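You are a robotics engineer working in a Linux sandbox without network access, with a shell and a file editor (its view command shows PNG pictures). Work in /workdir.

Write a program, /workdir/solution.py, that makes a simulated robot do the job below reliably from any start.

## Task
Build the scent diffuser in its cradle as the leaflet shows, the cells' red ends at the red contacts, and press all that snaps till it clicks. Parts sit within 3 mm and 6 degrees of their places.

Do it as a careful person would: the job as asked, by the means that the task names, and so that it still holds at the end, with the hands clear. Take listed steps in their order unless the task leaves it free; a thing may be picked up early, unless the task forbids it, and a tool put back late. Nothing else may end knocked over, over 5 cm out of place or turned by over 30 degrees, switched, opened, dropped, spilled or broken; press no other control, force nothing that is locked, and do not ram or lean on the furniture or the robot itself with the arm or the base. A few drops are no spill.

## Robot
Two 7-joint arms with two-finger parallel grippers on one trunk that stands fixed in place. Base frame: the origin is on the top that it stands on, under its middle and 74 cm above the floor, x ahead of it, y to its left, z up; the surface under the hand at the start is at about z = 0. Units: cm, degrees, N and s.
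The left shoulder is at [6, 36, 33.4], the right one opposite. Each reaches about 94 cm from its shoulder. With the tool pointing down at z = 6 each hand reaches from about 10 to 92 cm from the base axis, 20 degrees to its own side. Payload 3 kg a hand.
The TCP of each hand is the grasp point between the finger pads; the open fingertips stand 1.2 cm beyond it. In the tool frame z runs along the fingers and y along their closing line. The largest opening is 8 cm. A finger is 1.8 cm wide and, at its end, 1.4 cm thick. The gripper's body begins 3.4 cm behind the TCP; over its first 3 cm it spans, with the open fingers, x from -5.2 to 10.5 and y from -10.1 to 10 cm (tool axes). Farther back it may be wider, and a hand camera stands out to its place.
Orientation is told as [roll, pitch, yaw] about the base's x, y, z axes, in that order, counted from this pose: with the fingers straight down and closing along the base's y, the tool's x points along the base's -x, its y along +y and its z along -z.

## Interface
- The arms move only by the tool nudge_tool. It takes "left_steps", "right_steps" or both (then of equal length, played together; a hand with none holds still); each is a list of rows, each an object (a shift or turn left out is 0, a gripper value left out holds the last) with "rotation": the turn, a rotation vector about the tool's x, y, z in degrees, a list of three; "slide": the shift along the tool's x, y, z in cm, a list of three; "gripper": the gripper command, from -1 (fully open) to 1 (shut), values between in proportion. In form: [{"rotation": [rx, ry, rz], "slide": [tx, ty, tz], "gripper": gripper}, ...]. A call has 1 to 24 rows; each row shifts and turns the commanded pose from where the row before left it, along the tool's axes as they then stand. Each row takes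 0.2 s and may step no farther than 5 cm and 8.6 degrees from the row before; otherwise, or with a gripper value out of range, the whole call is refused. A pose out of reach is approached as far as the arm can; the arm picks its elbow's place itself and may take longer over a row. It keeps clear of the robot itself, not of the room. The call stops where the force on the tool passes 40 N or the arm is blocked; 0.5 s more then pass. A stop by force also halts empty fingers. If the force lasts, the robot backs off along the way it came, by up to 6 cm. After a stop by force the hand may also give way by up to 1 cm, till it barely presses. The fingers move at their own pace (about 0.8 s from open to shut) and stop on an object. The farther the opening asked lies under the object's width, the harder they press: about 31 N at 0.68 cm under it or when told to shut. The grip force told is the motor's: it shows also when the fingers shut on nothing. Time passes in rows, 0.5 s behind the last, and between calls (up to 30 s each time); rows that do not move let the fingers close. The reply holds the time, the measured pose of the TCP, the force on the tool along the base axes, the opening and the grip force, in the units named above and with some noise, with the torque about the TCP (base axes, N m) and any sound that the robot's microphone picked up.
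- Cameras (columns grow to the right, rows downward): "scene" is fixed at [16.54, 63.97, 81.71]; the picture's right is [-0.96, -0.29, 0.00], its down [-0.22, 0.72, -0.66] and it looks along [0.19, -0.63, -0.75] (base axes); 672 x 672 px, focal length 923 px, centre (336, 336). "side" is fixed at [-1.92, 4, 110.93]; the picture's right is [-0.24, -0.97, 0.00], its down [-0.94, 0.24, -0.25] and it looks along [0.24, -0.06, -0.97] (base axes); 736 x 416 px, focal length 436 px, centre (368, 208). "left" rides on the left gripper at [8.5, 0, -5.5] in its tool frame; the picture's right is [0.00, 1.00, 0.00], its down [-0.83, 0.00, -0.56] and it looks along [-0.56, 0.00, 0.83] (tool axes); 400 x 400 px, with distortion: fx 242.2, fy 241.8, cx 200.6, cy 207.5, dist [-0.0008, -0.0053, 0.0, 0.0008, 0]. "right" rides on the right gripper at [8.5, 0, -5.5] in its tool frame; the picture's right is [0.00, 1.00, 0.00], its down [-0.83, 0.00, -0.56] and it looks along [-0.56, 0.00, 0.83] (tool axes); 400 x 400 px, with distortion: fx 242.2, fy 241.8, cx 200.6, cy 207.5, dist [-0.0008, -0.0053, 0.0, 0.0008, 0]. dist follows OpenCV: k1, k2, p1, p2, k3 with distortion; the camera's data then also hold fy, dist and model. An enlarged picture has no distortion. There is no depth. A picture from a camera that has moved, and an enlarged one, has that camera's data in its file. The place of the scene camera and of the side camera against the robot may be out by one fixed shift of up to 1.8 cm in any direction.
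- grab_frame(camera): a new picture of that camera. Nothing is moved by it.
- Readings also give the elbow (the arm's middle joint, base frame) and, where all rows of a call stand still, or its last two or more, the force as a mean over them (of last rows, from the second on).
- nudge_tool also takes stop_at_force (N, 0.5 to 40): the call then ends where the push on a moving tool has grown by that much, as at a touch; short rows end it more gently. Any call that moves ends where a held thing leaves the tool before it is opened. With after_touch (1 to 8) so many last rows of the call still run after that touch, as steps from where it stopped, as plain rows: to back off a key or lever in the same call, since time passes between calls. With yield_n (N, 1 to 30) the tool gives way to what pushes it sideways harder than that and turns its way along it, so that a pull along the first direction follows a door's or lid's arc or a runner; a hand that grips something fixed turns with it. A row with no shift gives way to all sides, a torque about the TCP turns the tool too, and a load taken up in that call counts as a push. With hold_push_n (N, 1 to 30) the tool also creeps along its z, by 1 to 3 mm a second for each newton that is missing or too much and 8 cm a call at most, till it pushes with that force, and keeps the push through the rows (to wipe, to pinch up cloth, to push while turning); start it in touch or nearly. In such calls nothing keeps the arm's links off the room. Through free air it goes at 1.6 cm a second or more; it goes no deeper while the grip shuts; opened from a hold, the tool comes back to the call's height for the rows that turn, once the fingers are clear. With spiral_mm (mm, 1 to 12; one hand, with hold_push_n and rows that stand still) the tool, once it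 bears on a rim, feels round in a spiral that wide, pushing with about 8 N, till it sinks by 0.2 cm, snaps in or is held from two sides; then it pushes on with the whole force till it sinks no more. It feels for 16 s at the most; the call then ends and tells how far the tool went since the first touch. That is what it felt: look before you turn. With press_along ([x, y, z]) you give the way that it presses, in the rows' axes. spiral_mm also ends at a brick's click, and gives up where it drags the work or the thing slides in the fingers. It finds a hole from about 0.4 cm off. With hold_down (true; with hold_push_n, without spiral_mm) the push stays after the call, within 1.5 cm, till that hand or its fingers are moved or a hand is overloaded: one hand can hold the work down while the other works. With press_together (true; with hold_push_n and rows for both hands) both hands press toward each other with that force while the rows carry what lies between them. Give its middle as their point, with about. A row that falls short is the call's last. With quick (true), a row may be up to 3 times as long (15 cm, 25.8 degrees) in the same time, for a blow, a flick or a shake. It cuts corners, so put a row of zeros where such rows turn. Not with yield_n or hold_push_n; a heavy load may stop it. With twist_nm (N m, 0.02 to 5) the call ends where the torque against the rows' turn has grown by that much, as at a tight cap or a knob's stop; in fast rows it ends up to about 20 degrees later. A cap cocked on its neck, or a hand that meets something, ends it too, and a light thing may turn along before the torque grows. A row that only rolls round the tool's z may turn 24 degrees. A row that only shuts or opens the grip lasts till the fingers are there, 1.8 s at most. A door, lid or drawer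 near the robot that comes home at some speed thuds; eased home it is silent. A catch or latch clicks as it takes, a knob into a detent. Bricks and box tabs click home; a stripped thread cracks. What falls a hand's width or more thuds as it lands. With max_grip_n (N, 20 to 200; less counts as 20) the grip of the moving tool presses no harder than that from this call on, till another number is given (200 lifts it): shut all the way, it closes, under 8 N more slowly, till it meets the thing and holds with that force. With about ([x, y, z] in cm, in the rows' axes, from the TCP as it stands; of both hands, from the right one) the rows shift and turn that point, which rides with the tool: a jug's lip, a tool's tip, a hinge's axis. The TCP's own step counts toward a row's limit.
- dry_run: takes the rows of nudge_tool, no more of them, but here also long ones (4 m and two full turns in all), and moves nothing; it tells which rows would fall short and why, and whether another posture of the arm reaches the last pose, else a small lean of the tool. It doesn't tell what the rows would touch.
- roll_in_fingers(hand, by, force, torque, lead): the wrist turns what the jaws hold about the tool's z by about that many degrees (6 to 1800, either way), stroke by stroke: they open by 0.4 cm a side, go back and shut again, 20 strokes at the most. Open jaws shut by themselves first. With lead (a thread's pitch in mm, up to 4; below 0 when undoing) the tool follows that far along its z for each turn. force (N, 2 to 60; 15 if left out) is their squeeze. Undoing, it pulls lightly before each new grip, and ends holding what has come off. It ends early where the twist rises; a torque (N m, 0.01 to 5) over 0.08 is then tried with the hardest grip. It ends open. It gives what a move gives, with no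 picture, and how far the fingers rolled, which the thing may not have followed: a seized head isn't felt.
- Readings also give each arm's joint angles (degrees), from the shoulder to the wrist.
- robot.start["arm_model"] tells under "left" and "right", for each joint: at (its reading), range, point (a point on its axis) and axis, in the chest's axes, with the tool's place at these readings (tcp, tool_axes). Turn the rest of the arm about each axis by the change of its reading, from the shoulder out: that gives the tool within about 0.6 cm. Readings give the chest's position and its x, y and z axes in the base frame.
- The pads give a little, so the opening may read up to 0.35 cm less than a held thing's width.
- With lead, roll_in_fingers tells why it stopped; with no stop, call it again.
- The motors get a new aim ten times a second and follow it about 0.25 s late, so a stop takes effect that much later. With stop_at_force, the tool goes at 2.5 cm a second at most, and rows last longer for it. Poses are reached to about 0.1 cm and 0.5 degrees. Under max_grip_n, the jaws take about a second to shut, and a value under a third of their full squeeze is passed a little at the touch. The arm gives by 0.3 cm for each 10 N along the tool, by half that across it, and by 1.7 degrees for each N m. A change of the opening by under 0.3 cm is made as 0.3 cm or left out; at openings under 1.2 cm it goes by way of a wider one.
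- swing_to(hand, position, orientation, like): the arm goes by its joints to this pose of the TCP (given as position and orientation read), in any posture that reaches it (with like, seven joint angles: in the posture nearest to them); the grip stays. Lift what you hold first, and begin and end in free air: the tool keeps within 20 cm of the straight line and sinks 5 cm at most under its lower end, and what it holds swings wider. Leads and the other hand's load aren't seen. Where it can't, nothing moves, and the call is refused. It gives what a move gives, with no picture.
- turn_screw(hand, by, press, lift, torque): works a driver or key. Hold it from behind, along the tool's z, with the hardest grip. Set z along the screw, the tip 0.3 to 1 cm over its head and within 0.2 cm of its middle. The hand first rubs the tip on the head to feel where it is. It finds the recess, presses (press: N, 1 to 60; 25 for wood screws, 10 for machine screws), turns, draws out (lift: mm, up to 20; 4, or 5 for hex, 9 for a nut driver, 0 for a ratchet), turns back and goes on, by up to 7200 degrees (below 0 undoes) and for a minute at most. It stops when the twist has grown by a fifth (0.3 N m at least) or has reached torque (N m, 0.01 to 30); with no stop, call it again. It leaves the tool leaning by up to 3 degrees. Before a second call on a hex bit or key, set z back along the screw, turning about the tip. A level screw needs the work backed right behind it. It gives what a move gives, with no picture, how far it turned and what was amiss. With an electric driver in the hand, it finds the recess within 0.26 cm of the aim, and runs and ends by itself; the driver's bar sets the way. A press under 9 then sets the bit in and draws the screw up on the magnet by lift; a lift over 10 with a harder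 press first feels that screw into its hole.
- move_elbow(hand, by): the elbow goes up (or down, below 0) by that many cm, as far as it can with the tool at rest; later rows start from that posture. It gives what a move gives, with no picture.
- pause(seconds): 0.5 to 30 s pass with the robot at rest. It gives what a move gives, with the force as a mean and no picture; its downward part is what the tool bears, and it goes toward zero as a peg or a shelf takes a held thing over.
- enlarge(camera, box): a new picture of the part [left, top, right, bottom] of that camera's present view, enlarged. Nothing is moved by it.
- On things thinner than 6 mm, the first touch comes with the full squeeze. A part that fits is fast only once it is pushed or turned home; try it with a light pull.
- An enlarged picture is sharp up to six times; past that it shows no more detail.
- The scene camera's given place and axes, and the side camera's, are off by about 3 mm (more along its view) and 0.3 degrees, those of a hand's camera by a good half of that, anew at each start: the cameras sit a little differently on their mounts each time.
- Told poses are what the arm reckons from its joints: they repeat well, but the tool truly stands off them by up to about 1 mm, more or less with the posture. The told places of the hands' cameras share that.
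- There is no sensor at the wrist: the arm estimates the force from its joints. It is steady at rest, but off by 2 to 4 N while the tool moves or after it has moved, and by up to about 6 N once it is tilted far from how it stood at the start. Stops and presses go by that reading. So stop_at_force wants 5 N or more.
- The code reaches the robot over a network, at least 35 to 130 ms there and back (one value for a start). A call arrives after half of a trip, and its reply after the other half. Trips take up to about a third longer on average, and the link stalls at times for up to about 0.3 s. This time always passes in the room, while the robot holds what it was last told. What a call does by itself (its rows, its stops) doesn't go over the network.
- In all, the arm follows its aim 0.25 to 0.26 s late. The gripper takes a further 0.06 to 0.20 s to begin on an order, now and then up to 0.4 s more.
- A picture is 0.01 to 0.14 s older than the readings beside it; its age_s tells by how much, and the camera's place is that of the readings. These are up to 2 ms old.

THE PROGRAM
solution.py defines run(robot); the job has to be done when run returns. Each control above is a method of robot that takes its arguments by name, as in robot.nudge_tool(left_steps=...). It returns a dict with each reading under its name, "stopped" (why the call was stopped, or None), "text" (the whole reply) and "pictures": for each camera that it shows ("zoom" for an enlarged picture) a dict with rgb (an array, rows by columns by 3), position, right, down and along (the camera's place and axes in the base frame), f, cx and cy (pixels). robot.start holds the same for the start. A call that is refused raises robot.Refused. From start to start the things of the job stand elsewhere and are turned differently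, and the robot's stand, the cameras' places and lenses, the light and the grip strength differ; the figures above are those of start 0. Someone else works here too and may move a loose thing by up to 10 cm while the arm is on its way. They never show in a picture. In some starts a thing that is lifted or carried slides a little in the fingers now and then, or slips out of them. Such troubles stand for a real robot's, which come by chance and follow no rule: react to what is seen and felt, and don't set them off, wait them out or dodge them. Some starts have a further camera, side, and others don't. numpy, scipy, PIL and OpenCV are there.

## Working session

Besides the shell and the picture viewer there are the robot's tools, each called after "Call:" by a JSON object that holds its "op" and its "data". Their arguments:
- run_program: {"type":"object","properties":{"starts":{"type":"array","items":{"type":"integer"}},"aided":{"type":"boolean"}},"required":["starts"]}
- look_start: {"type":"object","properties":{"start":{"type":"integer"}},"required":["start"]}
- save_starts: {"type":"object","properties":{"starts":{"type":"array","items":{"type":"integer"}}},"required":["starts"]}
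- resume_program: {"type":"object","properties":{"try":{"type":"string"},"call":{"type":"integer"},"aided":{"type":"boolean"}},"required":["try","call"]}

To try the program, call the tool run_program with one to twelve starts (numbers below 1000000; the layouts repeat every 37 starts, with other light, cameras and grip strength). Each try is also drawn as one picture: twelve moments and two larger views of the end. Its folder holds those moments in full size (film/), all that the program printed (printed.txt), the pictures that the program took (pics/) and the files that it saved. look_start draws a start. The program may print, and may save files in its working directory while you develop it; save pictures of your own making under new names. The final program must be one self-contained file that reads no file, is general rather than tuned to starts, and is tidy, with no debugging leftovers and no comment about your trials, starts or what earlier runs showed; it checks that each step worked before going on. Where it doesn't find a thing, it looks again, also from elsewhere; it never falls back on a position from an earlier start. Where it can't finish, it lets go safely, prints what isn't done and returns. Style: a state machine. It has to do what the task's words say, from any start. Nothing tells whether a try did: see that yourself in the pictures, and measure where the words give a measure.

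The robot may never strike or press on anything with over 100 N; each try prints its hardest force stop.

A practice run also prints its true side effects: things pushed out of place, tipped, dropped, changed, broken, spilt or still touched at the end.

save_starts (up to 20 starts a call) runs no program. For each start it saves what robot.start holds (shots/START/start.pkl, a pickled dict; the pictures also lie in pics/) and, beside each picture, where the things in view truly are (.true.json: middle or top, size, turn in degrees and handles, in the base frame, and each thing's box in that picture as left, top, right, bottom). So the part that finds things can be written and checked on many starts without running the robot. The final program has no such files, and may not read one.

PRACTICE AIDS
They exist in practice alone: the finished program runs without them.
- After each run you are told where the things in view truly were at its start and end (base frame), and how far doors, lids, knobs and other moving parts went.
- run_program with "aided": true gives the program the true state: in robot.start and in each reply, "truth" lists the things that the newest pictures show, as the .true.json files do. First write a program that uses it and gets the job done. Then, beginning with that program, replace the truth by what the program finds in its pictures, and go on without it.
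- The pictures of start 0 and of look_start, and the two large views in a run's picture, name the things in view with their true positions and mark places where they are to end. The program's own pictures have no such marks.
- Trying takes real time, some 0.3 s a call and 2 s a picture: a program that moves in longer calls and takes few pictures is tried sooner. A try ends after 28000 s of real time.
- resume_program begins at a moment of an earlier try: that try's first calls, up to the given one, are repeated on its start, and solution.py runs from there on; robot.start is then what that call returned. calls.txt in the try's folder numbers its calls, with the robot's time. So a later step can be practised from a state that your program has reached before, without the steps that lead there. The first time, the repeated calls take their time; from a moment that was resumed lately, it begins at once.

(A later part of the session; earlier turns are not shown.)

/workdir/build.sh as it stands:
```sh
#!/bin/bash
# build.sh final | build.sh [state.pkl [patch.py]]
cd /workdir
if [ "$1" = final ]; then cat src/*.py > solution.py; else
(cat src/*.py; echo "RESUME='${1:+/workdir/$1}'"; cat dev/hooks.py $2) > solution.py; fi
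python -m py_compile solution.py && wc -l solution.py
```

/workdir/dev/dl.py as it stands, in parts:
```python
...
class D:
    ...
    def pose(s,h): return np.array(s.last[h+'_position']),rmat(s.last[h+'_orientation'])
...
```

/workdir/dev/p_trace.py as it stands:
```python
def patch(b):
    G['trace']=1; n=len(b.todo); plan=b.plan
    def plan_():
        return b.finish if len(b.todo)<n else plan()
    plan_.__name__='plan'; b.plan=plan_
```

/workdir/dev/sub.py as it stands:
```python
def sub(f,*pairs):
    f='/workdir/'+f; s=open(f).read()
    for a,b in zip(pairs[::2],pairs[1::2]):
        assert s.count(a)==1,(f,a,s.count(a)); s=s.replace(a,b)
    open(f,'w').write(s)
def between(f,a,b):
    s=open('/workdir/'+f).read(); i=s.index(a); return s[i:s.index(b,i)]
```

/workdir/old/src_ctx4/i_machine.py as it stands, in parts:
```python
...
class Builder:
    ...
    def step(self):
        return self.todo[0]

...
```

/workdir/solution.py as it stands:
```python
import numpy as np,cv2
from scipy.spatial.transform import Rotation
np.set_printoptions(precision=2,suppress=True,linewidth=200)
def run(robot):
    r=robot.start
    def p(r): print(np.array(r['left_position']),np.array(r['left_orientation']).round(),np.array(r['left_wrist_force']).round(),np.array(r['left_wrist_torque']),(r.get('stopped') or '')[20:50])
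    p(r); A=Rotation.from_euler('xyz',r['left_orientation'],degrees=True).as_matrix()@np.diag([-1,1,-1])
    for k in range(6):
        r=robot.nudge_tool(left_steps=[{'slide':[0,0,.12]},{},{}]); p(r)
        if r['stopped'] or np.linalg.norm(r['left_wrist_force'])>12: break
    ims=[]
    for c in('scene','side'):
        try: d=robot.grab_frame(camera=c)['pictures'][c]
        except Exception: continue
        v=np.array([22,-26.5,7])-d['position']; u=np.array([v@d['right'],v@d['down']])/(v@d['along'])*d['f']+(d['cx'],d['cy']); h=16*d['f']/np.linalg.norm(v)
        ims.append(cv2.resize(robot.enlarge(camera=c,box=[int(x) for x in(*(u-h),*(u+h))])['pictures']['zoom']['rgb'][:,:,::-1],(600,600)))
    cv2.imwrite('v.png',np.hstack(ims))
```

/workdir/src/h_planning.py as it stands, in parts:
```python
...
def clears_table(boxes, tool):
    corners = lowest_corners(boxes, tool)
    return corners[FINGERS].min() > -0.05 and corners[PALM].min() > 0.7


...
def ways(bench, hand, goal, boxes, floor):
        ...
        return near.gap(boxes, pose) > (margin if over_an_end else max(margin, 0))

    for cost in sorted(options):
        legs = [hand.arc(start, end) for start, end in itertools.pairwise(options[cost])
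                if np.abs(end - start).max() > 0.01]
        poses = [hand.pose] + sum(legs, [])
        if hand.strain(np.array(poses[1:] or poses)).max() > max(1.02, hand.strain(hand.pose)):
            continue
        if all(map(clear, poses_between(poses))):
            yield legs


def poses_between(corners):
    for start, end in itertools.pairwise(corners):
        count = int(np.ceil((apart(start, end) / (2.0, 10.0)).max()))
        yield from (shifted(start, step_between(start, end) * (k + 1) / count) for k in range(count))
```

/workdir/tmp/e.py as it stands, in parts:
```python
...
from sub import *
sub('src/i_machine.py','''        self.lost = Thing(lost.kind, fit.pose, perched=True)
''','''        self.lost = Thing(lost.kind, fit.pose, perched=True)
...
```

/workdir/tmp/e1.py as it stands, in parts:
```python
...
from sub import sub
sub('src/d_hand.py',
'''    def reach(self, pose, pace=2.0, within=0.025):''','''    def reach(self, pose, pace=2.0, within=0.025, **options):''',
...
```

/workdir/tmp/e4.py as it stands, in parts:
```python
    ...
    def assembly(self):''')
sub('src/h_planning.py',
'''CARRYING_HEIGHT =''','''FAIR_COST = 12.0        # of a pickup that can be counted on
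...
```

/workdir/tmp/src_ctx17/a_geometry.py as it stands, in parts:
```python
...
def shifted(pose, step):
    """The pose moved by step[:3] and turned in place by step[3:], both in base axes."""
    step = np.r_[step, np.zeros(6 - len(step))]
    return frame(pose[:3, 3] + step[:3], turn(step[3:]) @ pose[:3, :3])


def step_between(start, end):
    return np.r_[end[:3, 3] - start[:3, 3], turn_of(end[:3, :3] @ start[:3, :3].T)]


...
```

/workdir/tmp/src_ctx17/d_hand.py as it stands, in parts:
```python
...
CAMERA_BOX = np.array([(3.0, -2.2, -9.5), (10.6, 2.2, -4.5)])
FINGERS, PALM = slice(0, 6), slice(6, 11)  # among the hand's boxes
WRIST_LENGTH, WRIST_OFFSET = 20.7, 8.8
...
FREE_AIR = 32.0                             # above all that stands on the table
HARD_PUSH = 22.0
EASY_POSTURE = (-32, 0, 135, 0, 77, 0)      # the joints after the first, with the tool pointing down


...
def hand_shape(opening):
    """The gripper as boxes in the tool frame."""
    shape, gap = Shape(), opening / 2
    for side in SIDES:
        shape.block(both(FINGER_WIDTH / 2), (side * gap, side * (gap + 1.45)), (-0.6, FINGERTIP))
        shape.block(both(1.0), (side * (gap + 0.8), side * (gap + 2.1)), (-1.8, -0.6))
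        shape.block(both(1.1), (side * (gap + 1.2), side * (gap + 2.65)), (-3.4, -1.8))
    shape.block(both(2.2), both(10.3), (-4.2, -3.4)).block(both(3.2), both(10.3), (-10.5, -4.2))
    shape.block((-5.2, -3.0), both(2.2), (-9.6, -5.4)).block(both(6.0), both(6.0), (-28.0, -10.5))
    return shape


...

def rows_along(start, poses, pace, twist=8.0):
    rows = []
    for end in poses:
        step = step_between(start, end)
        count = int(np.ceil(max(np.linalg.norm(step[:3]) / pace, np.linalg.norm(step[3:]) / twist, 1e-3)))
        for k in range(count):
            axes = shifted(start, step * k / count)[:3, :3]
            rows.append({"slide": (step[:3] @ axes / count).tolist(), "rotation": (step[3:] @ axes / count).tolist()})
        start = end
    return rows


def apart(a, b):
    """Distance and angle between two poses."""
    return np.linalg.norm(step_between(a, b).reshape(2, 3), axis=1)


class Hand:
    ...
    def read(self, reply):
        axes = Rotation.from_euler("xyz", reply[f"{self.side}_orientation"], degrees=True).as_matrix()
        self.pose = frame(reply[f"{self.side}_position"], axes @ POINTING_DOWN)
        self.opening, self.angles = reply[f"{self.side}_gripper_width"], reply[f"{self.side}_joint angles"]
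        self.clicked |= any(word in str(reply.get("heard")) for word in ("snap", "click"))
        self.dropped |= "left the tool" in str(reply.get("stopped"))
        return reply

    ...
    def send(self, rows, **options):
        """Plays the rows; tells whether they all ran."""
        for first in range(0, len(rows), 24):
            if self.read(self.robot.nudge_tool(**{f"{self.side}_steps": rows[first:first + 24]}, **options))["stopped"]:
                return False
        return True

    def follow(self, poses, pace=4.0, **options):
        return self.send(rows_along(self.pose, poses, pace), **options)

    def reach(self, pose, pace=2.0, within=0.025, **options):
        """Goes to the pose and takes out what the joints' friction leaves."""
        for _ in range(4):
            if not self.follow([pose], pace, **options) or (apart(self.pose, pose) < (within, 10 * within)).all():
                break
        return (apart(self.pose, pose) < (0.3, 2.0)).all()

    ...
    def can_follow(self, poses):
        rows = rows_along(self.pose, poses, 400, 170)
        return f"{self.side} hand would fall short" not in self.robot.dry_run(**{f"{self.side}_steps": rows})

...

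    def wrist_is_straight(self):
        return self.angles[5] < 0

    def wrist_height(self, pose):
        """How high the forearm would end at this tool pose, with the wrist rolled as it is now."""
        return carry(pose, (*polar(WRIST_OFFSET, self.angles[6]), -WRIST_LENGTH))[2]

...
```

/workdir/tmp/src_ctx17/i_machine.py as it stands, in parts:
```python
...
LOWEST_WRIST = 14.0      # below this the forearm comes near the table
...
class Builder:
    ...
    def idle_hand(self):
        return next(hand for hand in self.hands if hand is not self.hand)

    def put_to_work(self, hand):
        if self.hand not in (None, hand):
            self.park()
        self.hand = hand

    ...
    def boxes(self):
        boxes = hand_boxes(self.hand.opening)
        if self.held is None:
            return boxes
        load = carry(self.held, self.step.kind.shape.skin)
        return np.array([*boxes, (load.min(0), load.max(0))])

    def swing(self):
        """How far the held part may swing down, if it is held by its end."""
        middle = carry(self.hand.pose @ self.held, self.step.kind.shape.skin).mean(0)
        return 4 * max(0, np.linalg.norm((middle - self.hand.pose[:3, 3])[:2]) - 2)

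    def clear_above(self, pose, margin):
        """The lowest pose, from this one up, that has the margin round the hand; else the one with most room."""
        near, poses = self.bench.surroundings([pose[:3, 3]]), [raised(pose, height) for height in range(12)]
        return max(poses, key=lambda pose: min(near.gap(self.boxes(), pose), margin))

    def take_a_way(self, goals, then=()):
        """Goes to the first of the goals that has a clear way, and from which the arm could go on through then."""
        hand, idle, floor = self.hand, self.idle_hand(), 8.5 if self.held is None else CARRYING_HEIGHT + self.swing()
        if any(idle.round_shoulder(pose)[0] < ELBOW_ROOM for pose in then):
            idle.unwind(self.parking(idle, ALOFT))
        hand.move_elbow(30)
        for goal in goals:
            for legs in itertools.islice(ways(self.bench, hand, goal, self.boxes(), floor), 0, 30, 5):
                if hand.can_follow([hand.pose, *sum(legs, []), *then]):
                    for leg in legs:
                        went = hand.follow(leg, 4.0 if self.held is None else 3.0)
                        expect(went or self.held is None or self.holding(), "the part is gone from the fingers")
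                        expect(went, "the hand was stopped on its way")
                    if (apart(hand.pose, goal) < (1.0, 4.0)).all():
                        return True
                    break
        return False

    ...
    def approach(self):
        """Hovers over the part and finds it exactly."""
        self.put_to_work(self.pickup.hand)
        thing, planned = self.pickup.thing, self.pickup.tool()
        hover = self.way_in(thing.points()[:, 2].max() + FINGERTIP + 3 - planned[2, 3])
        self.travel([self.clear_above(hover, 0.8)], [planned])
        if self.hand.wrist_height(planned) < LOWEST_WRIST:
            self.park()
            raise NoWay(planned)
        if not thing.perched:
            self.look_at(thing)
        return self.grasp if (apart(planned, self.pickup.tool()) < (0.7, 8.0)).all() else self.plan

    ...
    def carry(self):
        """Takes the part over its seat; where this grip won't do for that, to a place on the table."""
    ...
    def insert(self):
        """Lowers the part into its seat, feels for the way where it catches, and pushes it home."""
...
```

View /workdir/runs/083_start7003/v.png

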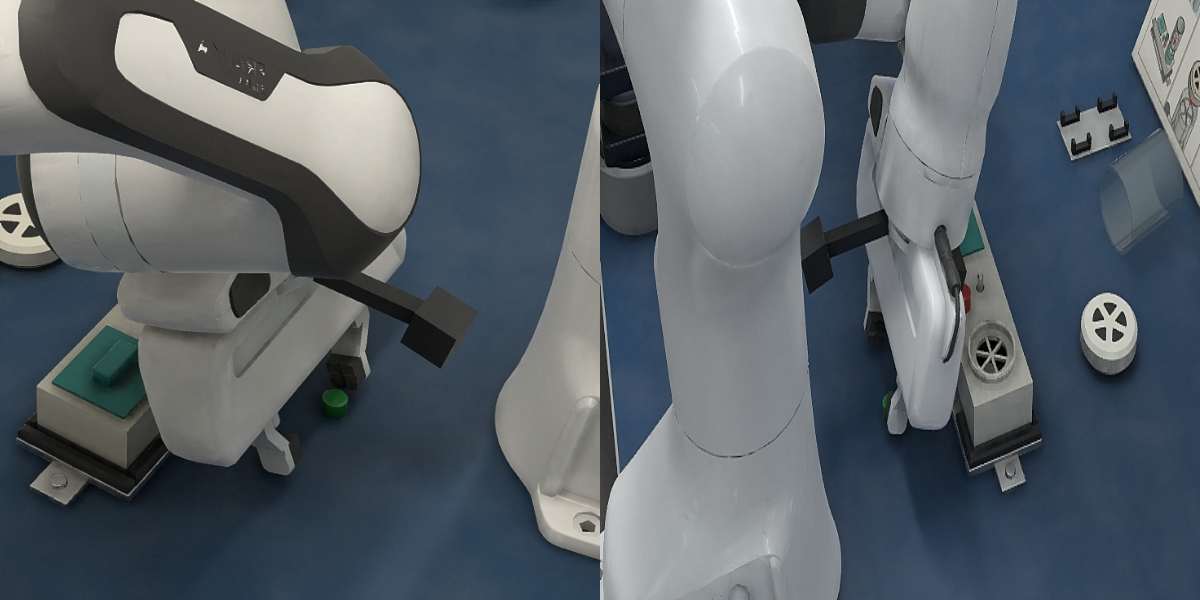

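```bash
cd /workdir && python - <<'E'
import sys; sys.path.insert(0,'dev')
from sub import sub,between
sub('src/d_hand.py','(-9.6, -5.4))','(-9.6, -4.3))',
"FINGERS, PALM = slice(0, 6), slice(6, 11)  # among the hand's boxes","FINGERS, PALM, CAMERA = slice(0, 6), slice(6, 11), 10   # among the hand's boxes",
'''HARD_PUSH = 22.0
''','''HARD_PUSH = 22.0
SLOW_PACE, SLOW_TWIST, TWIST = 0.5, 2.0, 8.0   # cm and degrees in a row
''',
between('src/d_hand.py','def rows_along','def apart'),
'''def poses_between(corners, pace, twist):
    """Even steps from the first pose through the others, none longer or more turned than this."""
    for start, end in itertools.pairwise(corners):
        count = max(1, int(np.ceil((apart(start, end) / (pace, twist)).max())))
        yield from (shifted(start, step_between(start, end) * (k + 1) / count) for k in range(count))


def rows_through(poses):
    steps = (step_between(start, end).reshape(2, 3) @ start[:3, :3] for start, end in itertools.pairwise(poses))
    return [{"slide": slide.tolist(), "rotation": rotation.tolist()} for slide, rotation in steps]


''',
'''        return self.send(rows_along(self.pose, poses, pace), **options)
''','''        """Goes through the poses; by short stretches where the arm may wind up, and slowly once it has."""
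        way = [self.pose, *poses_between([self.pose, *poses], pace, TWIST)]
        while len(way) > 1:
            count = 2 if pace > SLOW_PACE and self.may_wind_up() else 24
            stretch, way = way[:count + 1], way[count:]
            if self.is_wound_up():
                stretch[1:] = list(poses_between(stretch, SLOW_PACE, SLOW_TWIST))
            if not self.send(rows_through(stretch), **options):
                return False
        return True
''',
'rows = rows_along(self.pose, poses, 400, 170)','rows = rows_through([self.pose, *poses_between([self.pose, *poses], 400, 170)])',
'''    def wrist_is_straight(self):
''','''    def is_wound_up(self, beyond=125):
        """Whether a joint that rolls a link is so near its end that a quick move could fling it against it."""
        return np.abs(self.angles[0:5:2]).max() > beyond

    def may_wind_up(self):
        return self.angles[3] > 158 or self.is_wound_up(100)

    def wrist_is_straight(self):
''')
s=open('src/h_planning.py').read(); s=s[:s.index('\n\ndef poses_between')]; open('src/h_planning.py','w').write(s)
sub('src/h_planning.py','poses_between(poses)','poses_between(poses, 2.0, 10.0)','corners[PALM].min() > 0.7','corners[PALM].min() > 0.25 and corners[CAMERA] > 0.7')
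sub('src/i_machine.py','''        if self.hand not in (None, hand):
''','''        if self.hand and (self.hand is not hand or hand.is_wound_up()):
''')
E
grep -n "rows_along" src/* dev/hooks.py dev/p_*.py; grep -n "def shifted" -A4 src/a_geometry.py; grep -n "def step_between" -A3 src/a_geometry.py; cat dev/sv.py | head -8; ./build.sh runs/080_start7027/state_337.pkl dev/p_trace.py; grep -n "plan cover" runs/080_start7024/log.txt; cd dev; python t_plan.py 7003 1009
```

```text
dev/p_probe.py:14:                P=[h.pose,*h.arc(a,c),*h.arc(c,e),up,T]; rows=rows_along(h.pose,P,400,170)
dev/p_probe2.py:14:                P=[h.pose,*h.arc(a,c),*h.arc(c,e),up,T]; rows=rows_along(h.pose,P,400,170)
dev/p_self.py:5:        rows=rows_along(h.pose,poses,400,170); t=rob.dry_run(**{h.side+'_steps':rows})['text']
61:def shifted(pose, step):
62-    """The pose moved by step[:3] and turned in place by step[3:], both in base axes."""
63-    step = np.r_[step, np.zeros(6 - len(step))]
64-    return frame(pose[:3, 3] + step[:3], turn(step[3:]) @ pose[:3, :3])
65-
67:def step_between(start, end):
68-    return np.r_[end[:3, 3] - start[:3, 3], turn_of(end[:3, :3] @ start[:3, :3].T)]
69-
70-
import sys,pickle,glob; sys.path[:0]=['/workdir/dev','/workdir/tmp']
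from core import *
from mont import mont
def survey(s):
    f=sorted(glob.glob(f'/workdir/runs/*_start{s}/survey.pkl'))[-1]; V=pickle.load(open(f,'rb')); out=[]
    for v in V:
        ps=[]
        for z in v:
2596 solution.py
112:  plan cover left cost 1.1 at [ 11.13 -15.88   2.6 ] yaw -57 lean 16 final True call 602
37 []
7003 (29,-26) 44s cap:l10/15dn2,0,0.3~,l0>1
1009 (30,-26) 45s cap:l9/15dn2,0,0.3~,l0>1
```

Call:
{"op": "resume_program", "data": {"try": "080_start7027", "call": 337, "aided": true}}

```text
start 7027: the program ran to its end; ended at 471 s after 143 calls; force stops 1, the hardest at 81 N; side effects: none; picture: runs/084_start7027/film.png
truly, at the start (base frame, cm): diffuser chassis middle [19.7, 29.7, 1.6], turned 68.0 degrees; small fan middle [46.5, 2.4, 0.5], turned 108.0 degrees; circuit board middle [41.7, 48.9, 1.4], turned 77.0 degrees; filter pad middle [19.5, 1.8, 0.5], turned -36.0 degrees; scented tube bundle middle [38.2, -31.6, 3.4], turned 71.0 degrees; fan retainer middle [18.3, 7.6, 0.5], turned -114.0 degrees; fan retainer middle [37.3, 30.8, 0.5], turned 103.0 degrees; battery cell middle [43.5, 18.8, 0.7], turned -51.0 degrees; battery cell middle [42.4, 25.6, 0.7], turned 171.0 degrees; diffuser cover middle [15.9, -15.4, 1.7], turned -34.0 degrees; battery hatch middle [35.3, 19.5, 0.8], turned -70.0 degrees; speed knob middle [57.6, 28.5, 0.8], turned 88.0 degrees; green key cap middle [20.4, 12.0, 0.6], turned 9.0 degrees; red key cap middle [33.3, 30.5, 0.6], turned 69.0 degrees; turret cup middle [38.5, 6.6, 1.7], turned -133.0 degrees; clear sleeve middle [40.7, -21.7, 2.8], turned 24.0 degrees
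truly, at the end (base frame, cm): diffuser chassis middle [29.5, 4.0, 2.2], turned -90.0 degrees; small fan middle [29.5, -1.4, 2.6], turned 90.0 degrees; circuit board middle [29.4, 4.0, 4.0], turned -90.0 degrees; filter pad middle [19.5, 1.8, 0.5], turned -36.0 degrees; scented tube bundle middle [38.2, -31.6, 3.4], turned 71.0 degrees; fan retainer middle [27.9, 0.1, 3.6], turned -137.0 degrees; battery cell middle [43.5, 18.8, 0.7], turned -51.0 degrees; battery cell middle [42.4, 25.6, 0.7], turned 171.0 degrees; diffuser cover middle [15.9, -15.4, 1.7], turned -34.0 degrees; battery hatch middle [35.3, 19.5, 0.8], turned -70.0 degrees; speed knob middle [57.6, 28.5, 0.8], turned 88.0 degrees; green key cap middle [20.4, 12.0, 0.6], turned 9.0 degrees; red key cap middle [33.3, 30.5, 0.6], turned 69.0 degrees; turret cup middle [38.5, 6.6, 1.7], turned -133.0 degrees; clear sleeve middle [40.7, -21.7, 2.8], turned 24.0 degrees; vent cap middle [39.1, -10.5, 1.0], turned 88.0 degrees
Not done: cell, cell, cover, battery hatch, red key cap, green key cap, speed knob, filter pad, turret cup, tube bundle, clear sleeve, vent cap
```

```bash
cd /workdir && cat > dev/tr.sh <<'E'
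#!/bin/bash
grep -v "^    [0-9][0-9][0-9]_" /workdir/runs/$1/log.txt | sed -E 's/ +/ /g; s/the force on the tool passed its//; s/\(the readings.*stop\)//; s/; another.*//; s/nudge //' | cut -c1-150 | grep -v " reach "
E
chmod +x dev/tr.sh; dev/tr.sh 084_start7027 | sed -n '/carry cost/,$p' | head -34
```

```text
 carry cost 6.0 stage [52.5 43.5 0. ] [-151.0, -23.8, 137.1, 160.5, -14.9, -5.2, 81.3]
 > 35 move_ travel [41.83 48.92 3.63] [ 0 -16 77] [-151 -24 137 160 -15 -5 81]
 > 37 take_a_way [41.76 48.93 9.31] [ 0 -16 77] [-123 -13 107 163 -18 6 80]
 > 38 take_a_way [41.8 48.82 9.47] [ 0 -16 77] [-121 -13 106 163 -18 6 81]
 > 39 take_a_way [42.31 47.24 9.47] [ 0 -16 62] [-123 -12 108 164 -24 1 72]
 > 40 take_a_way [42.79 45.53 9.48] [ 0 -16 48] [-127 -11 111 165 -28 -3 63]
 > 41 take_a_way [43.14 43.82 9.53] [ 0 -16 34] [-132 -10 116 166 -33 -6 53]
 > 42 take_a_way [43.46 42. 9.5 ] [ 0 -16 20] [-144 -8 128 165 -39 -8 44]
 # 43 row 10 (left hand):  limit at 81 N  F[ 0.3 -1.1 0.9] w3.15
 > 43 take_a_way [48.56 36.81 10.14] [ -1 -17 12] [-163 -9 163 161 -2 -6 14]
 !! set_down: the hand was stopped on its way call 43 t 380 (array([48.56, 36.81, 10.14]), 3.15, [-163.1, -8.6, 162.7, 160.7, -2.4, -5.7, 14.2])
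 > 45 recover [48.46 36.92 10.16] [ -1 -17 12] [-165 -8 164 161 -3 -6 14]
 carry cost 6.0 stage [52.5 43.5 0. ] [-164.8, -8.4, 164.0, 160.8, -2.8, -5.7, 14.2]
 > 50 move_ travel [48.46 36.92 10.16] [ -1 -17 12] [-165 -8 164 161 -3 -6 14]
 dry 4 row 2 (row 2: joint 1, 3 at its end (1 is at the shoulder); short by 5.3 cm and 5.0 degrees
 dry 6 row 5 (row 5: joint 1, 3 at its end (1 is at the shoulder); short by 3.6 cm and 0.0 degrees
 dry 6 row 5 (row 5: joint 1, 3 at its end (1 is at the shoulder); short by 3.6 cm and 0.0 degrees
 dry 5 row 4 (row 4: joint 3 at its end (1 is at the shoulder); short by 2.4 cm and 0.0 degrees
 > 56 take_a_way [48.39 36.92 16.02] [ -1 -17 12] [-137 6 129 160 -34 8 36]
 > 57 take_a_way [48.37 37.01 21.89] [ -1 -17 12] [-138 22 131 158 -42 24 41]
 > 58 take_a_way [44. 36.77 22.07] [ -1 -17 12] [-139 34 129 164 -54 32 49]
 > 59 take_a_way [43.48 41.98 22.07] [ 0 -16 20] [-142 37 125 163 -58 37 52]
 > 60 take_a_way [48. 42.59 21.98] [ 0 -16 20] [-133 28 119 156 -53 33 50]
 > 61 take_a_way [52.51 43.31 21.98] [ 0 -16 20] [-122 20 109 149 -46 30 45]
 > 62 take_a_way [52.49 43.31 16.14] [ 0 -16 20] [-88 8 74 151 -37 14 40]
 > 63 take_a_way [52.49 43.3 4.19] [ 0 -16 20] [-54 30 34 138 -91 15 83]
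 # 72 row 4 (left hand): touch F[-0.4 -0.1 -0.6] w3.12
 > 72 set_down [52.53 43.41 1.65] [ 0 -15 20] [-52 35 32 136 -97 16 87]
 > 73 let_go [52.53 43.41 1.65] [ 0 -15 20] [-52 35 32 136 -97 16 87]
 > 75 let_go [52.5 43.33 5.69] [ 0 -15 20] [-54 27 35 140 -84 14 78]
 TRUE circuit board [-39.39 22.95 0.8 ] y110 t0 
 plan board left cost 0.0 at [52.35 43.92 1.55] yaw -70 lean 0 final True call 75
 > 76 move_ travel [52.48 43.33 5.7 ] [ 0 -15 20] [ -9 22 -8 146 -50 -3 54]
 > 78 take_a_way [52.39 43.99 6.94] [ 0 0 -70] [-63 28 47 139 -46 29 -47]
```

```bash
cd /workdir && python - <<'E'
import sys; sys.path.insert(0,'dev')
from sub import sub,between
sub('src/d_hand.py',
'''SLOW_PACE, SLOW_TWIST, TWIST = 0.5, 2.0, 8.0   # cm and degrees in a row
''','',
between('src/d_hand.py','def rows_through','def apart'),
'''def rows_along(corners, pace, twist=8.0):
    poses = [corners[0], *poses_between(corners, pace, twist)]
    steps = (step_between(start, end).reshape(2, 3) @ start[:3, :3] for start, end in itertools.pairwise(poses))
    return [{"slide": slide.tolist(), "rotation": rotation.tolist()} for slide, rotation in steps]


''',
between('src/d_hand.py','        """Goes through the poses; by short','\n    def reach'),'''        return self.send(rows_along([self.pose, *poses], pace), **options)
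''',
'rows_through([self.pose, *poses_between([self.pose, *poses], 400, 170)])','rows_along([self.pose, *poses], 400, 170)',
between('src/d_hand.py','    def is_wound_up','    def wrist_is_straight'),'''    def is_wound_up(self):
        return max(abs(self.angles[0]), abs(self.angles[2])) > 125

    def is_cornered(self):
        """With the shoulder near its end and the wrist nearly straight, the arm may lurch if it moves sideways."""
        return self.is_wound_up() and self.angles[5] < 15

''')
sub('src/i_machine.py','''        hand, idle, floor = self.hand, self.idle_hand(), 8.5 if self.held is None else CARRYING_HEIGHT + self.swing()
''','''        hand, idle = self.hand, self.idle_hand()
''','self.boxes(), floor), 0, 30, 5)','self.boxes(), self.floor()), 0, 30, 5)',
between('src/i_machine.py','    def swing(self)','    def clear_above'),
'''    def floor(self):
        """The least height of a way. A cornered arm has to climb first, and a part held by its end may swing down."""
        if self.hand.is_cornered():
            return 18.0
        if self.held is None:
            return 8.5
        middle = carry(self.hand.pose @ self.held, self.step.kind.shape.skin).mean(0)
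        return CARRYING_HEIGHT + 4 * max(0, np.linalg.norm((middle - self.hand.pose[:3, 3])[:2]) - 2)

''',
'''        if self.hand.wrist_height(planned) < LOWEST_WRIST:
''','''        if self.hand.wrist_height(planned) < LOWEST_WRIST or (self.hand.is_cornered() and len(self.hand.shunned) < 4):
''')
E
./build.sh runs/080_start7027/state_337.pkl dev/p_trace.py
```

```text
2591 solution.py
```

Call:
{"op": "resume_program", "data": {"try": "080_start7027", "call": 337, "aided": true}}

```text
start 7027: the program ran to its end; ended at 458 s after 121 calls; force stops 0; side effects: none; picture: runs/085_start7027/film.png
truly, at the start (base frame, cm): diffuser chassis middle [19.7, 29.7, 1.6], turned 68.0 degrees; small fan middle [46.5, 2.4, 0.5], turned 108.0 degrees; circuit board middle [41.7, 48.9, 1.4], turned 77.0 degrees; filter pad middle [19.5, 1.8, 0.5], turned -36.0 degrees; scented tube bundle middle [38.2, -31.6, 3.4], turned 71.0 degrees; fan retainer middle [18.3, 7.6, 0.5], turned -114.0 degrees; fan retainer middle [37.3, 30.8, 0.5], turned 103.0 degrees; battery cell middle [43.5, 18.8, 0.7], turned -51.0 degrees; battery cell middle [42.4, 25.6, 0.7], turned 171.0 degrees; diffuser cover middle [15.9, -15.4, 1.7], turned -34.0 degrees; battery hatch middle [35.3, 19.5, 0.8], turned -70.0 degrees; speed knob middle [57.6, 28.5, 0.8], turned 88.0 degrees; green key cap middle [20.4, 12.0, 0.6], turned 9.0 degrees; red key cap middle [33.3, 30.5, 0.6], turned 69.0 degrees; turret cup middle [38.5, 6.6, 1.7], turned -133.0 degrees; clear sleeve middle [40.7, -21.7, 2.8], turned 24.0 degrees
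truly, at the end (base frame, cm): diffuser chassis middle [29.5, 4.0, 2.2], turned -90.0 degrees; small fan middle [29.5, -1.4, 2.6], turned 90.0 degrees; circuit board middle [29.4, 4.0, 4.0], turned -90.0 degrees; filter pad middle [19.5, 1.8, 0.5], turned -36.0 degrees; scented tube bundle middle [38.2, -31.6, 3.4], turned 71.0 degrees; fan retainer middle [27.9, 0.1, 3.6], turned -137.0 degrees; battery cell middle [43.5, 18.8, 0.7], turned -51.0 degrees; battery cell middle [42.4, 25.6, 0.7], turned 171.0 degrees; diffuser cover middle [15.9, -15.4, 1.7], turned -34.0 degrees; battery hatch middle [35.3, 19.5, 0.8], turned -70.0 degrees; speed knob middle [57.6, 28.5, 0.8], turned 88.0 degrees; green key cap middle [20.4, 12.0, 0.6], turned 9.0 degrees; red key cap middle [33.3, 30.5, 0.6], turned 69.0 degrees; turret cup middle [38.5, 6.6, 1.7], turned -133.0 degrees; clear sleeve middle [40.7, -21.7, 2.8], turned 24.0 degrees; vent cap middle [39.1, -10.5, 1.0], turned 88.0 degrees
Not done: cell, cell, cover, battery hatch, red key cap, green key cap, speed knob, filter pad, turret cup, tube bundle, clear sleeve, vent cap
```

```bash
cd /workdir && dev/tr.sh 085_start7027 | sed -n '8,48p'; ./build.sh runs/080_start7024/state_602.pkl dev/p_trace.py
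```

```text
 > 7 move_ travel [22.02 70.48 44.04] [ 0 0 65] [-63 -33 -2 134 -1 78 0]
 > 9 take_a_way [29.95 65.46 43.98] [ 0 0 65] [-58 -33 6 134 3 78 11]
 > 10 take_a_way [41.88 48.78 17.49] [ 0 -16 77] [-62 -20 51 164 3 21 62]
 > 11 take_a_way [41.78 48.85 17.36] [ 0 -16 77] [-62 -20 50 164 3 22 62]
 > 12 take_a_way [41.81 48.86 7. ] [ 0 -16 77] [-138 -17 123 162 -17 1 81]
 > 13 move_ park [41.76 48.87 6.99] [ 0 -16 77] [-149 -14 128 160 -45 4 102]
 > 15 take_a_way [41.83 48.83 19.33] [ 0 -16 77] [-144 28 123 159 -59 45 104]
 > 16 take_a_way [22.1 70.54 44.03] [ 0 0 65] [-152 79 132 128 -53 114 53]
 > 17 swing park [22.04 70.47 43.97] [ 0 0 65] [-63 -32 -2 134 -1 78 1]
 !! approach: no way to the place call 17 t 362 (array([22.04, 70.47, 43.97]), 8.0, [-63.1, -32.4, -1.5, 134.2, -1.0, 78.4, 0.8])
 plan board left cost 1.6 at [41.78 48.83 1.78] yaw -103 lean 46 final False call 17
 > 18 move_ travel [22.03 70.47 43.97] [ 0 0 65] [-63 -33 -2 134 -1 78 1]
 > 20 take_a_way [34.08 70.49 44. ] [ 0 0 65] [-58 -21 6 125 2 76 12]
 > 21 take_a_way [41.75 49.62 11.32] [ 1 44 -96] [-32 3 22 157 -86 43 -29]
 > 22 take_a_way [41.73 48.73 9.95] [ 0 46 -103] [-31 5 22 158 -95 43 -25]
 > 23 take_a_way [41.86 48.96 6.93] [ 0 46 -104] [ -36 13 26 155 -100 48 -20]
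 > 25 grasp [41.85 48.95 6.94] [ 0 46 -104] [ -36 13 26 155 -100 48 -20]
 > 27 grasp [41.83 48.86 1.67] [ 0 46 -103] [ -34 25 24 151 -108 53 -12]
 > 32 grasp [41.87 48.82 1.8 ] [ 0 46 -103] [ -34 24 24 151 -107 52 -12]
 carry cost 7.0 stage [52.5 43.5 0. ] [-34.0, 20.0, 24.6, 152.7, -104.8, 50.5, -15.0]
 > 39 move_ travel [41.89 48.84 3.72] [ 0 46 -103] [ -34 20 24 153 -105 50 -15]
 > 41 take_a_way [41.86 48.87 8.14] [ 0 46 -103] [-35 10 26 156 -98 46 -22]
 > 42 take_a_way [52.55 43.53 8.07] [ 0 46 -80] [-27 27 31 130 -68 66 -25]
 > 43 take_a_way [52.64 43.49 4.39] [ 0 46 -80] [-25 33 28 128 -71 66 -22]
 > 50 set_down [52.58 43.47 1.8 ] [ 0 46 -80] [-23 37 27 126 -73 66 -19]
 > 51 let_go [52.55 43.53 1.77] [ 0 46 -80] [-23 37 26 126 -73 66 -19]
 > 53 let_go [52.51 43.49 5.74] [ 0 46 -80] [-26 31 30 129 -70 67 -22]
 TRUE circuit board [-39.39 22.95 0.8 ] y-170 t0 
 plan board left cost 0.0 at [52.06 43.42 1.55] yaw 10 lean 0 final True call 53
 > 54 move_ travel [52.5 43.49 5.74] [ 0 46 -80] [-17 29 21 129 -66 63 -24]
 > 56 take_a_way [43.55 42.07 5.77] [ 0 46 -80] [-17 20 22 145 -67 59 -16]
 > 57 take_a_way [43.48 42.03 6.93] [ 0 0 10] [-33 9 20 159 -13 13 10]
 > 58 take_a_way [52.14 43.39 6.97] [ 0 0 10] [-29 18 17 143 -16 20 12]
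 > 63 grasp [52.1 43.38 6.94] [ 0 0 10] [-29 18 17 143 -16 20 12]
 > 65 grasp [52.02 43.38 1.51] [ 0 0 10] [-25 28 11 140 -24 14 18]
 > 70 grasp [52.08 43.49 1.55] [ 0 0 10] [-25 28 12 140 -23 14 18]
 > 77 move_ travel [52.1 43.46 3.51] [ 0 0 10] [-27 24 14 141 -21 16 16]
 > 79 take_a_way [52.06 43.51 5.66] [ 0 0 10] [-30 21 17 142 -18 19 14]
 > 80 take_a_way [31.29 5.1 6.65] [ 0 0 -173] [-18 26 58 151 -57 26 -82]
 > 81 take_a_way [29.85 4.12 6.74] [ 0 0 180] [-17 26 59 151 -58 27 -86]
 carry cost 0.3 seat [-16.6, 26.2, 58.8, 150.8, -58.4, 26.9, -85.5]
2591 solution.py
```

Call:
{"op": "resume_program", "data": {"try": "080_start7024", "call": 602, "aided": true}}

```text
start 7024: the program ran to its end; ended at 672 s after 81 calls; force stops 0; side effects: none; picture: runs/086_start7024/film.png
truly, at the start (base frame, cm): diffuser chassis middle [27.7, 34.0, 1.6], turned -74.0 degrees; small fan middle [21.9, 13.8, 0.5], turned 125.0 degrees; circuit board middle [39.5, 47.9, 1.4], turned -51.0 degrees; filter pad middle [38.4, 15.9, 0.5], turned 110.0 degrees; scented tube bundle middle [28.7, -28.3, 3.4], turned 55.0 degrees; fan retainer middle [36.7, 20.8, 0.5], turned -20.0 degrees; fan retainer middle [43.9, 30.2, 0.5], turned 44.0 degrees; battery cell middle [38.2, 27.3, 0.7], turned -48.0 degrees; battery cell middle [45.7, 40.2, 0.7], turned -93.0 degrees; diffuser cover middle [11.0, -15.9, 1.7], turned -57.0 degrees; battery hatch middle [58.4, 37.5, 0.8], turned -113.0 degrees; speed knob middle [45.6, 34.1, 0.8], turned -95.0 degrees; green key cap middle [41.9, 2.3, 0.6], turned -162.0 degrees; red key cap middle [43.7, 10.3, 0.6], turned -34.0 degrees; turret cup middle [50.0, -20.5, 1.7], turned 175.0 degrees; clear sleeve middle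 [40.6, -27.2, 2.8], turned -139.0 degrees
truly, at the end (base frame, cm): diffuser chassis middle [29.5, 9.0, 2.2], turned -90.0 degrees; small fan middle [29.5, 3.5, 2.6], turned -180.0 degrees; circuit board middle [29.5, 9.1, 4.0], turned -90.0 degrees; filter pad middle [38.4, 15.9, 0.5], turned 110.0 degrees; scented tube bundle middle [28.7, -28.3, 3.4], turned 55.0 degrees; fan retainer middle [31.1, 1.9, 3.6], turned 9.0 degrees; fan retainer middle [27.9, 5.1, 3.6], turned -16.0 degrees; battery cell middle [30.6, 14.6, 2.9], turned -90.0 degrees; battery cell middle [28.4, 14.6, 2.9], turned -90.0 degrees; diffuser cover middle [29.5, 9.0, 3.2], turned -90.0 degrees; battery hatch middle [58.4, 37.5, 0.8], turned -113.0 degrees; speed knob middle [45.6, 34.1, 0.8], turned -95.0 degrees; green key cap middle [41.9, 2.3, 0.6], turned -162.0 degrees; turret cup middle [50.0, -20.5, 1.7], turned 175.0 degrees; clear sleeve middle [40.6, -27.2, 2.8], turned -139.0 degrees; vent cap middle [37.2, -5.6, 1.0], turned 17.0 degrees
Not done: battery hatch, red key cap, green key cap, speed knob, filter pad, turret cup, tube bundle, clear sleeve, vent cap
```

```bash
cd /workdir && dev/tr.sh 086_start7024 | sed -n '/carry cost/,/TRUE/p'
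```

```text
 carry cost 2.5 seat [5.1, 9.9, 31.1, 150.3, 31.7, 14.1, -84.8]
 > 49 align [29.48 9. 10.93] [ 0 -16 -90] [ 11 -2 46 164 67 12 -98]
 > 62 lower_to_touch [29.52 8.96 4.7 ] [ 0 -16 -89] [ 17 20 39 151 107 -3 -143]
 # 63 row 5 (left hand): touch F[-0.7 -0.4 9.3] w5.77 off[-0.02 -0.01 0.14]
 > 63 lower_to_touch [29.47 8.94 4.24] [ 0 -16 -89] [ 20 20 36 150 109 -3 -146]
 > 64 rise [29.51 8.95 4.66] [ 0 -16 -89] [ 18 20 38 150 107 -3 -144]
 > 65 move_ insert [29.54 8.96 4.66] [ 0 -16 -89] [ 126 32 -63 156 104 34 -121]
 # 66 row 8 (left hand): touch F[-0.1 -1.9 5. ] w5.77 off[-0.03 -0.03 0.14]
 > 66 lower_to_touch [29.46 8.92 4.24] [ 0 -16 -89] [ 124 33 -62 156 104 35 -121]
 # 67 push 8 F[-0.1 -1.8 6.7] w5.77 off[-0.01 -0.02 0.14]
 > 67 insert [29.48 8.93 4.24] [ 0 -16 -89] [ 124 33 -62 156 104 35 -121]
 # 68 push 15 F[ 0.6 -1.7 13.8] w5.77 off[-0.01 -0.01 0.12]
 > 68 insert [29.48 8.94 4.22] [ 0 -16 -89] [ 124 33 -62 156 104 35 -121]
 # 69 push 21 F[-1.4 -2.3 20.6] w5.77 off[ 0.05 -0. 0.13]
 > 69 insert [29.54 8.95 4.23] [ 0 -16 -89] [ 124 33 -62 156 104 35 -121]
 # 70 push 24 {'heard': 'snap'} F[-1.2 -1.8 21.2] w5.77 off[ 0.03 -0.03 0.04]
 > 70 insert [29.52 8.92 4.14] [ 0 -16 -89] [ 124 33 -62 156 105 35 -122]
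 > 71 let_go [29.52 8.92 4.15] [ 0 -16 -89] [ 124 33 -62 156 104 35 -121]
 > 74 let_go [29.55 8.92 8.14] [ 0 -16 -89] [ 133 22 -73 159 92 28 -114]
 TRUE cover [ 0.02 -0.05 2.6 ] y0 t0 clicked
```

```bash
cd /workdir && wc -l src/*.py && ls dev | head -80 && cat build.sh && ls runs | tail -15
```

```text
   254 src/a_geometry.py
   171 src/b_shapes.py
   175 src/c_fitting.py
   266 src/d_hand.py
   171 src/e_kit.py
   290 src/f_finding.py
   180 src/g_bench.py
   291 src/h_planning.py
   639 src/i_machine.py
  2437 total
__pycache__
cal1.py
cal2.py
core.py
dig.py
dig2.py
dl.py
exp.py
hooks.py
ld.py
p_cover.py
p_drop.py
p_drop2.py
p_first.py
p_pad.py
p_probe.py
p_probe2.py
p_ret1.py
p_ret2.py
p_ret3.py
p_self.py
p_sing.py
p_t2.py
p_topple.py
p_trace.py
p_trial.py
p_tum.py
p_unw.py
pfit.py
pfit2.py
q.py
rect.py
refine.py
snaps.py
stats.py
sub.py
sv.py
t_112.py
t_135.py
t_137.py
t_28.py
t_28b.py
t_4006.py
t_4006b.py
t_5034.py
t_6054.py
t_6054b.py
t_84.py
t_cart.py
t_check.py
t_dec.py
t_dec2.py
t_final.py
t_find.py
t_find2.py
t_fk.py
t_lb.py
t_lb2.py
t_ly.py
t_ly2.py
t_ly3.py
t_ly4.py
t_near.py
t_near2.py
t_none.py
t_pad2.py
t_perch0.py
t_perch1.py
t_perch2.py
t_perch3.py
t_perch4.py
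t_plan.py
t_probe.py
t_room.py
t_s2.py
t_share.py
t_sing.py
t_slv.py
t_spin.py
t_tum.py
#!/bin/bash
# build.sh final | build.sh [state.pkl [patch.py]]
cd /workdir
if [ "$1" = final ]; then cat src/*.py > solution.py; else
(cat src/*.py; echo "RESUME='${1:+/workdir/$1}'"; cat dev/hooks.py $2) > solution.py; fi
python -m py_compile solution.py && wc -l solution.py
080_start7006
080_start7009
080_start7012
080_start7015
080_start7018
080_start7021
080_start7024
080_start7027
080_start7033
081_start7027
082_start7027
083_start7003
084_start7027
085_start7027
086_start7024
```

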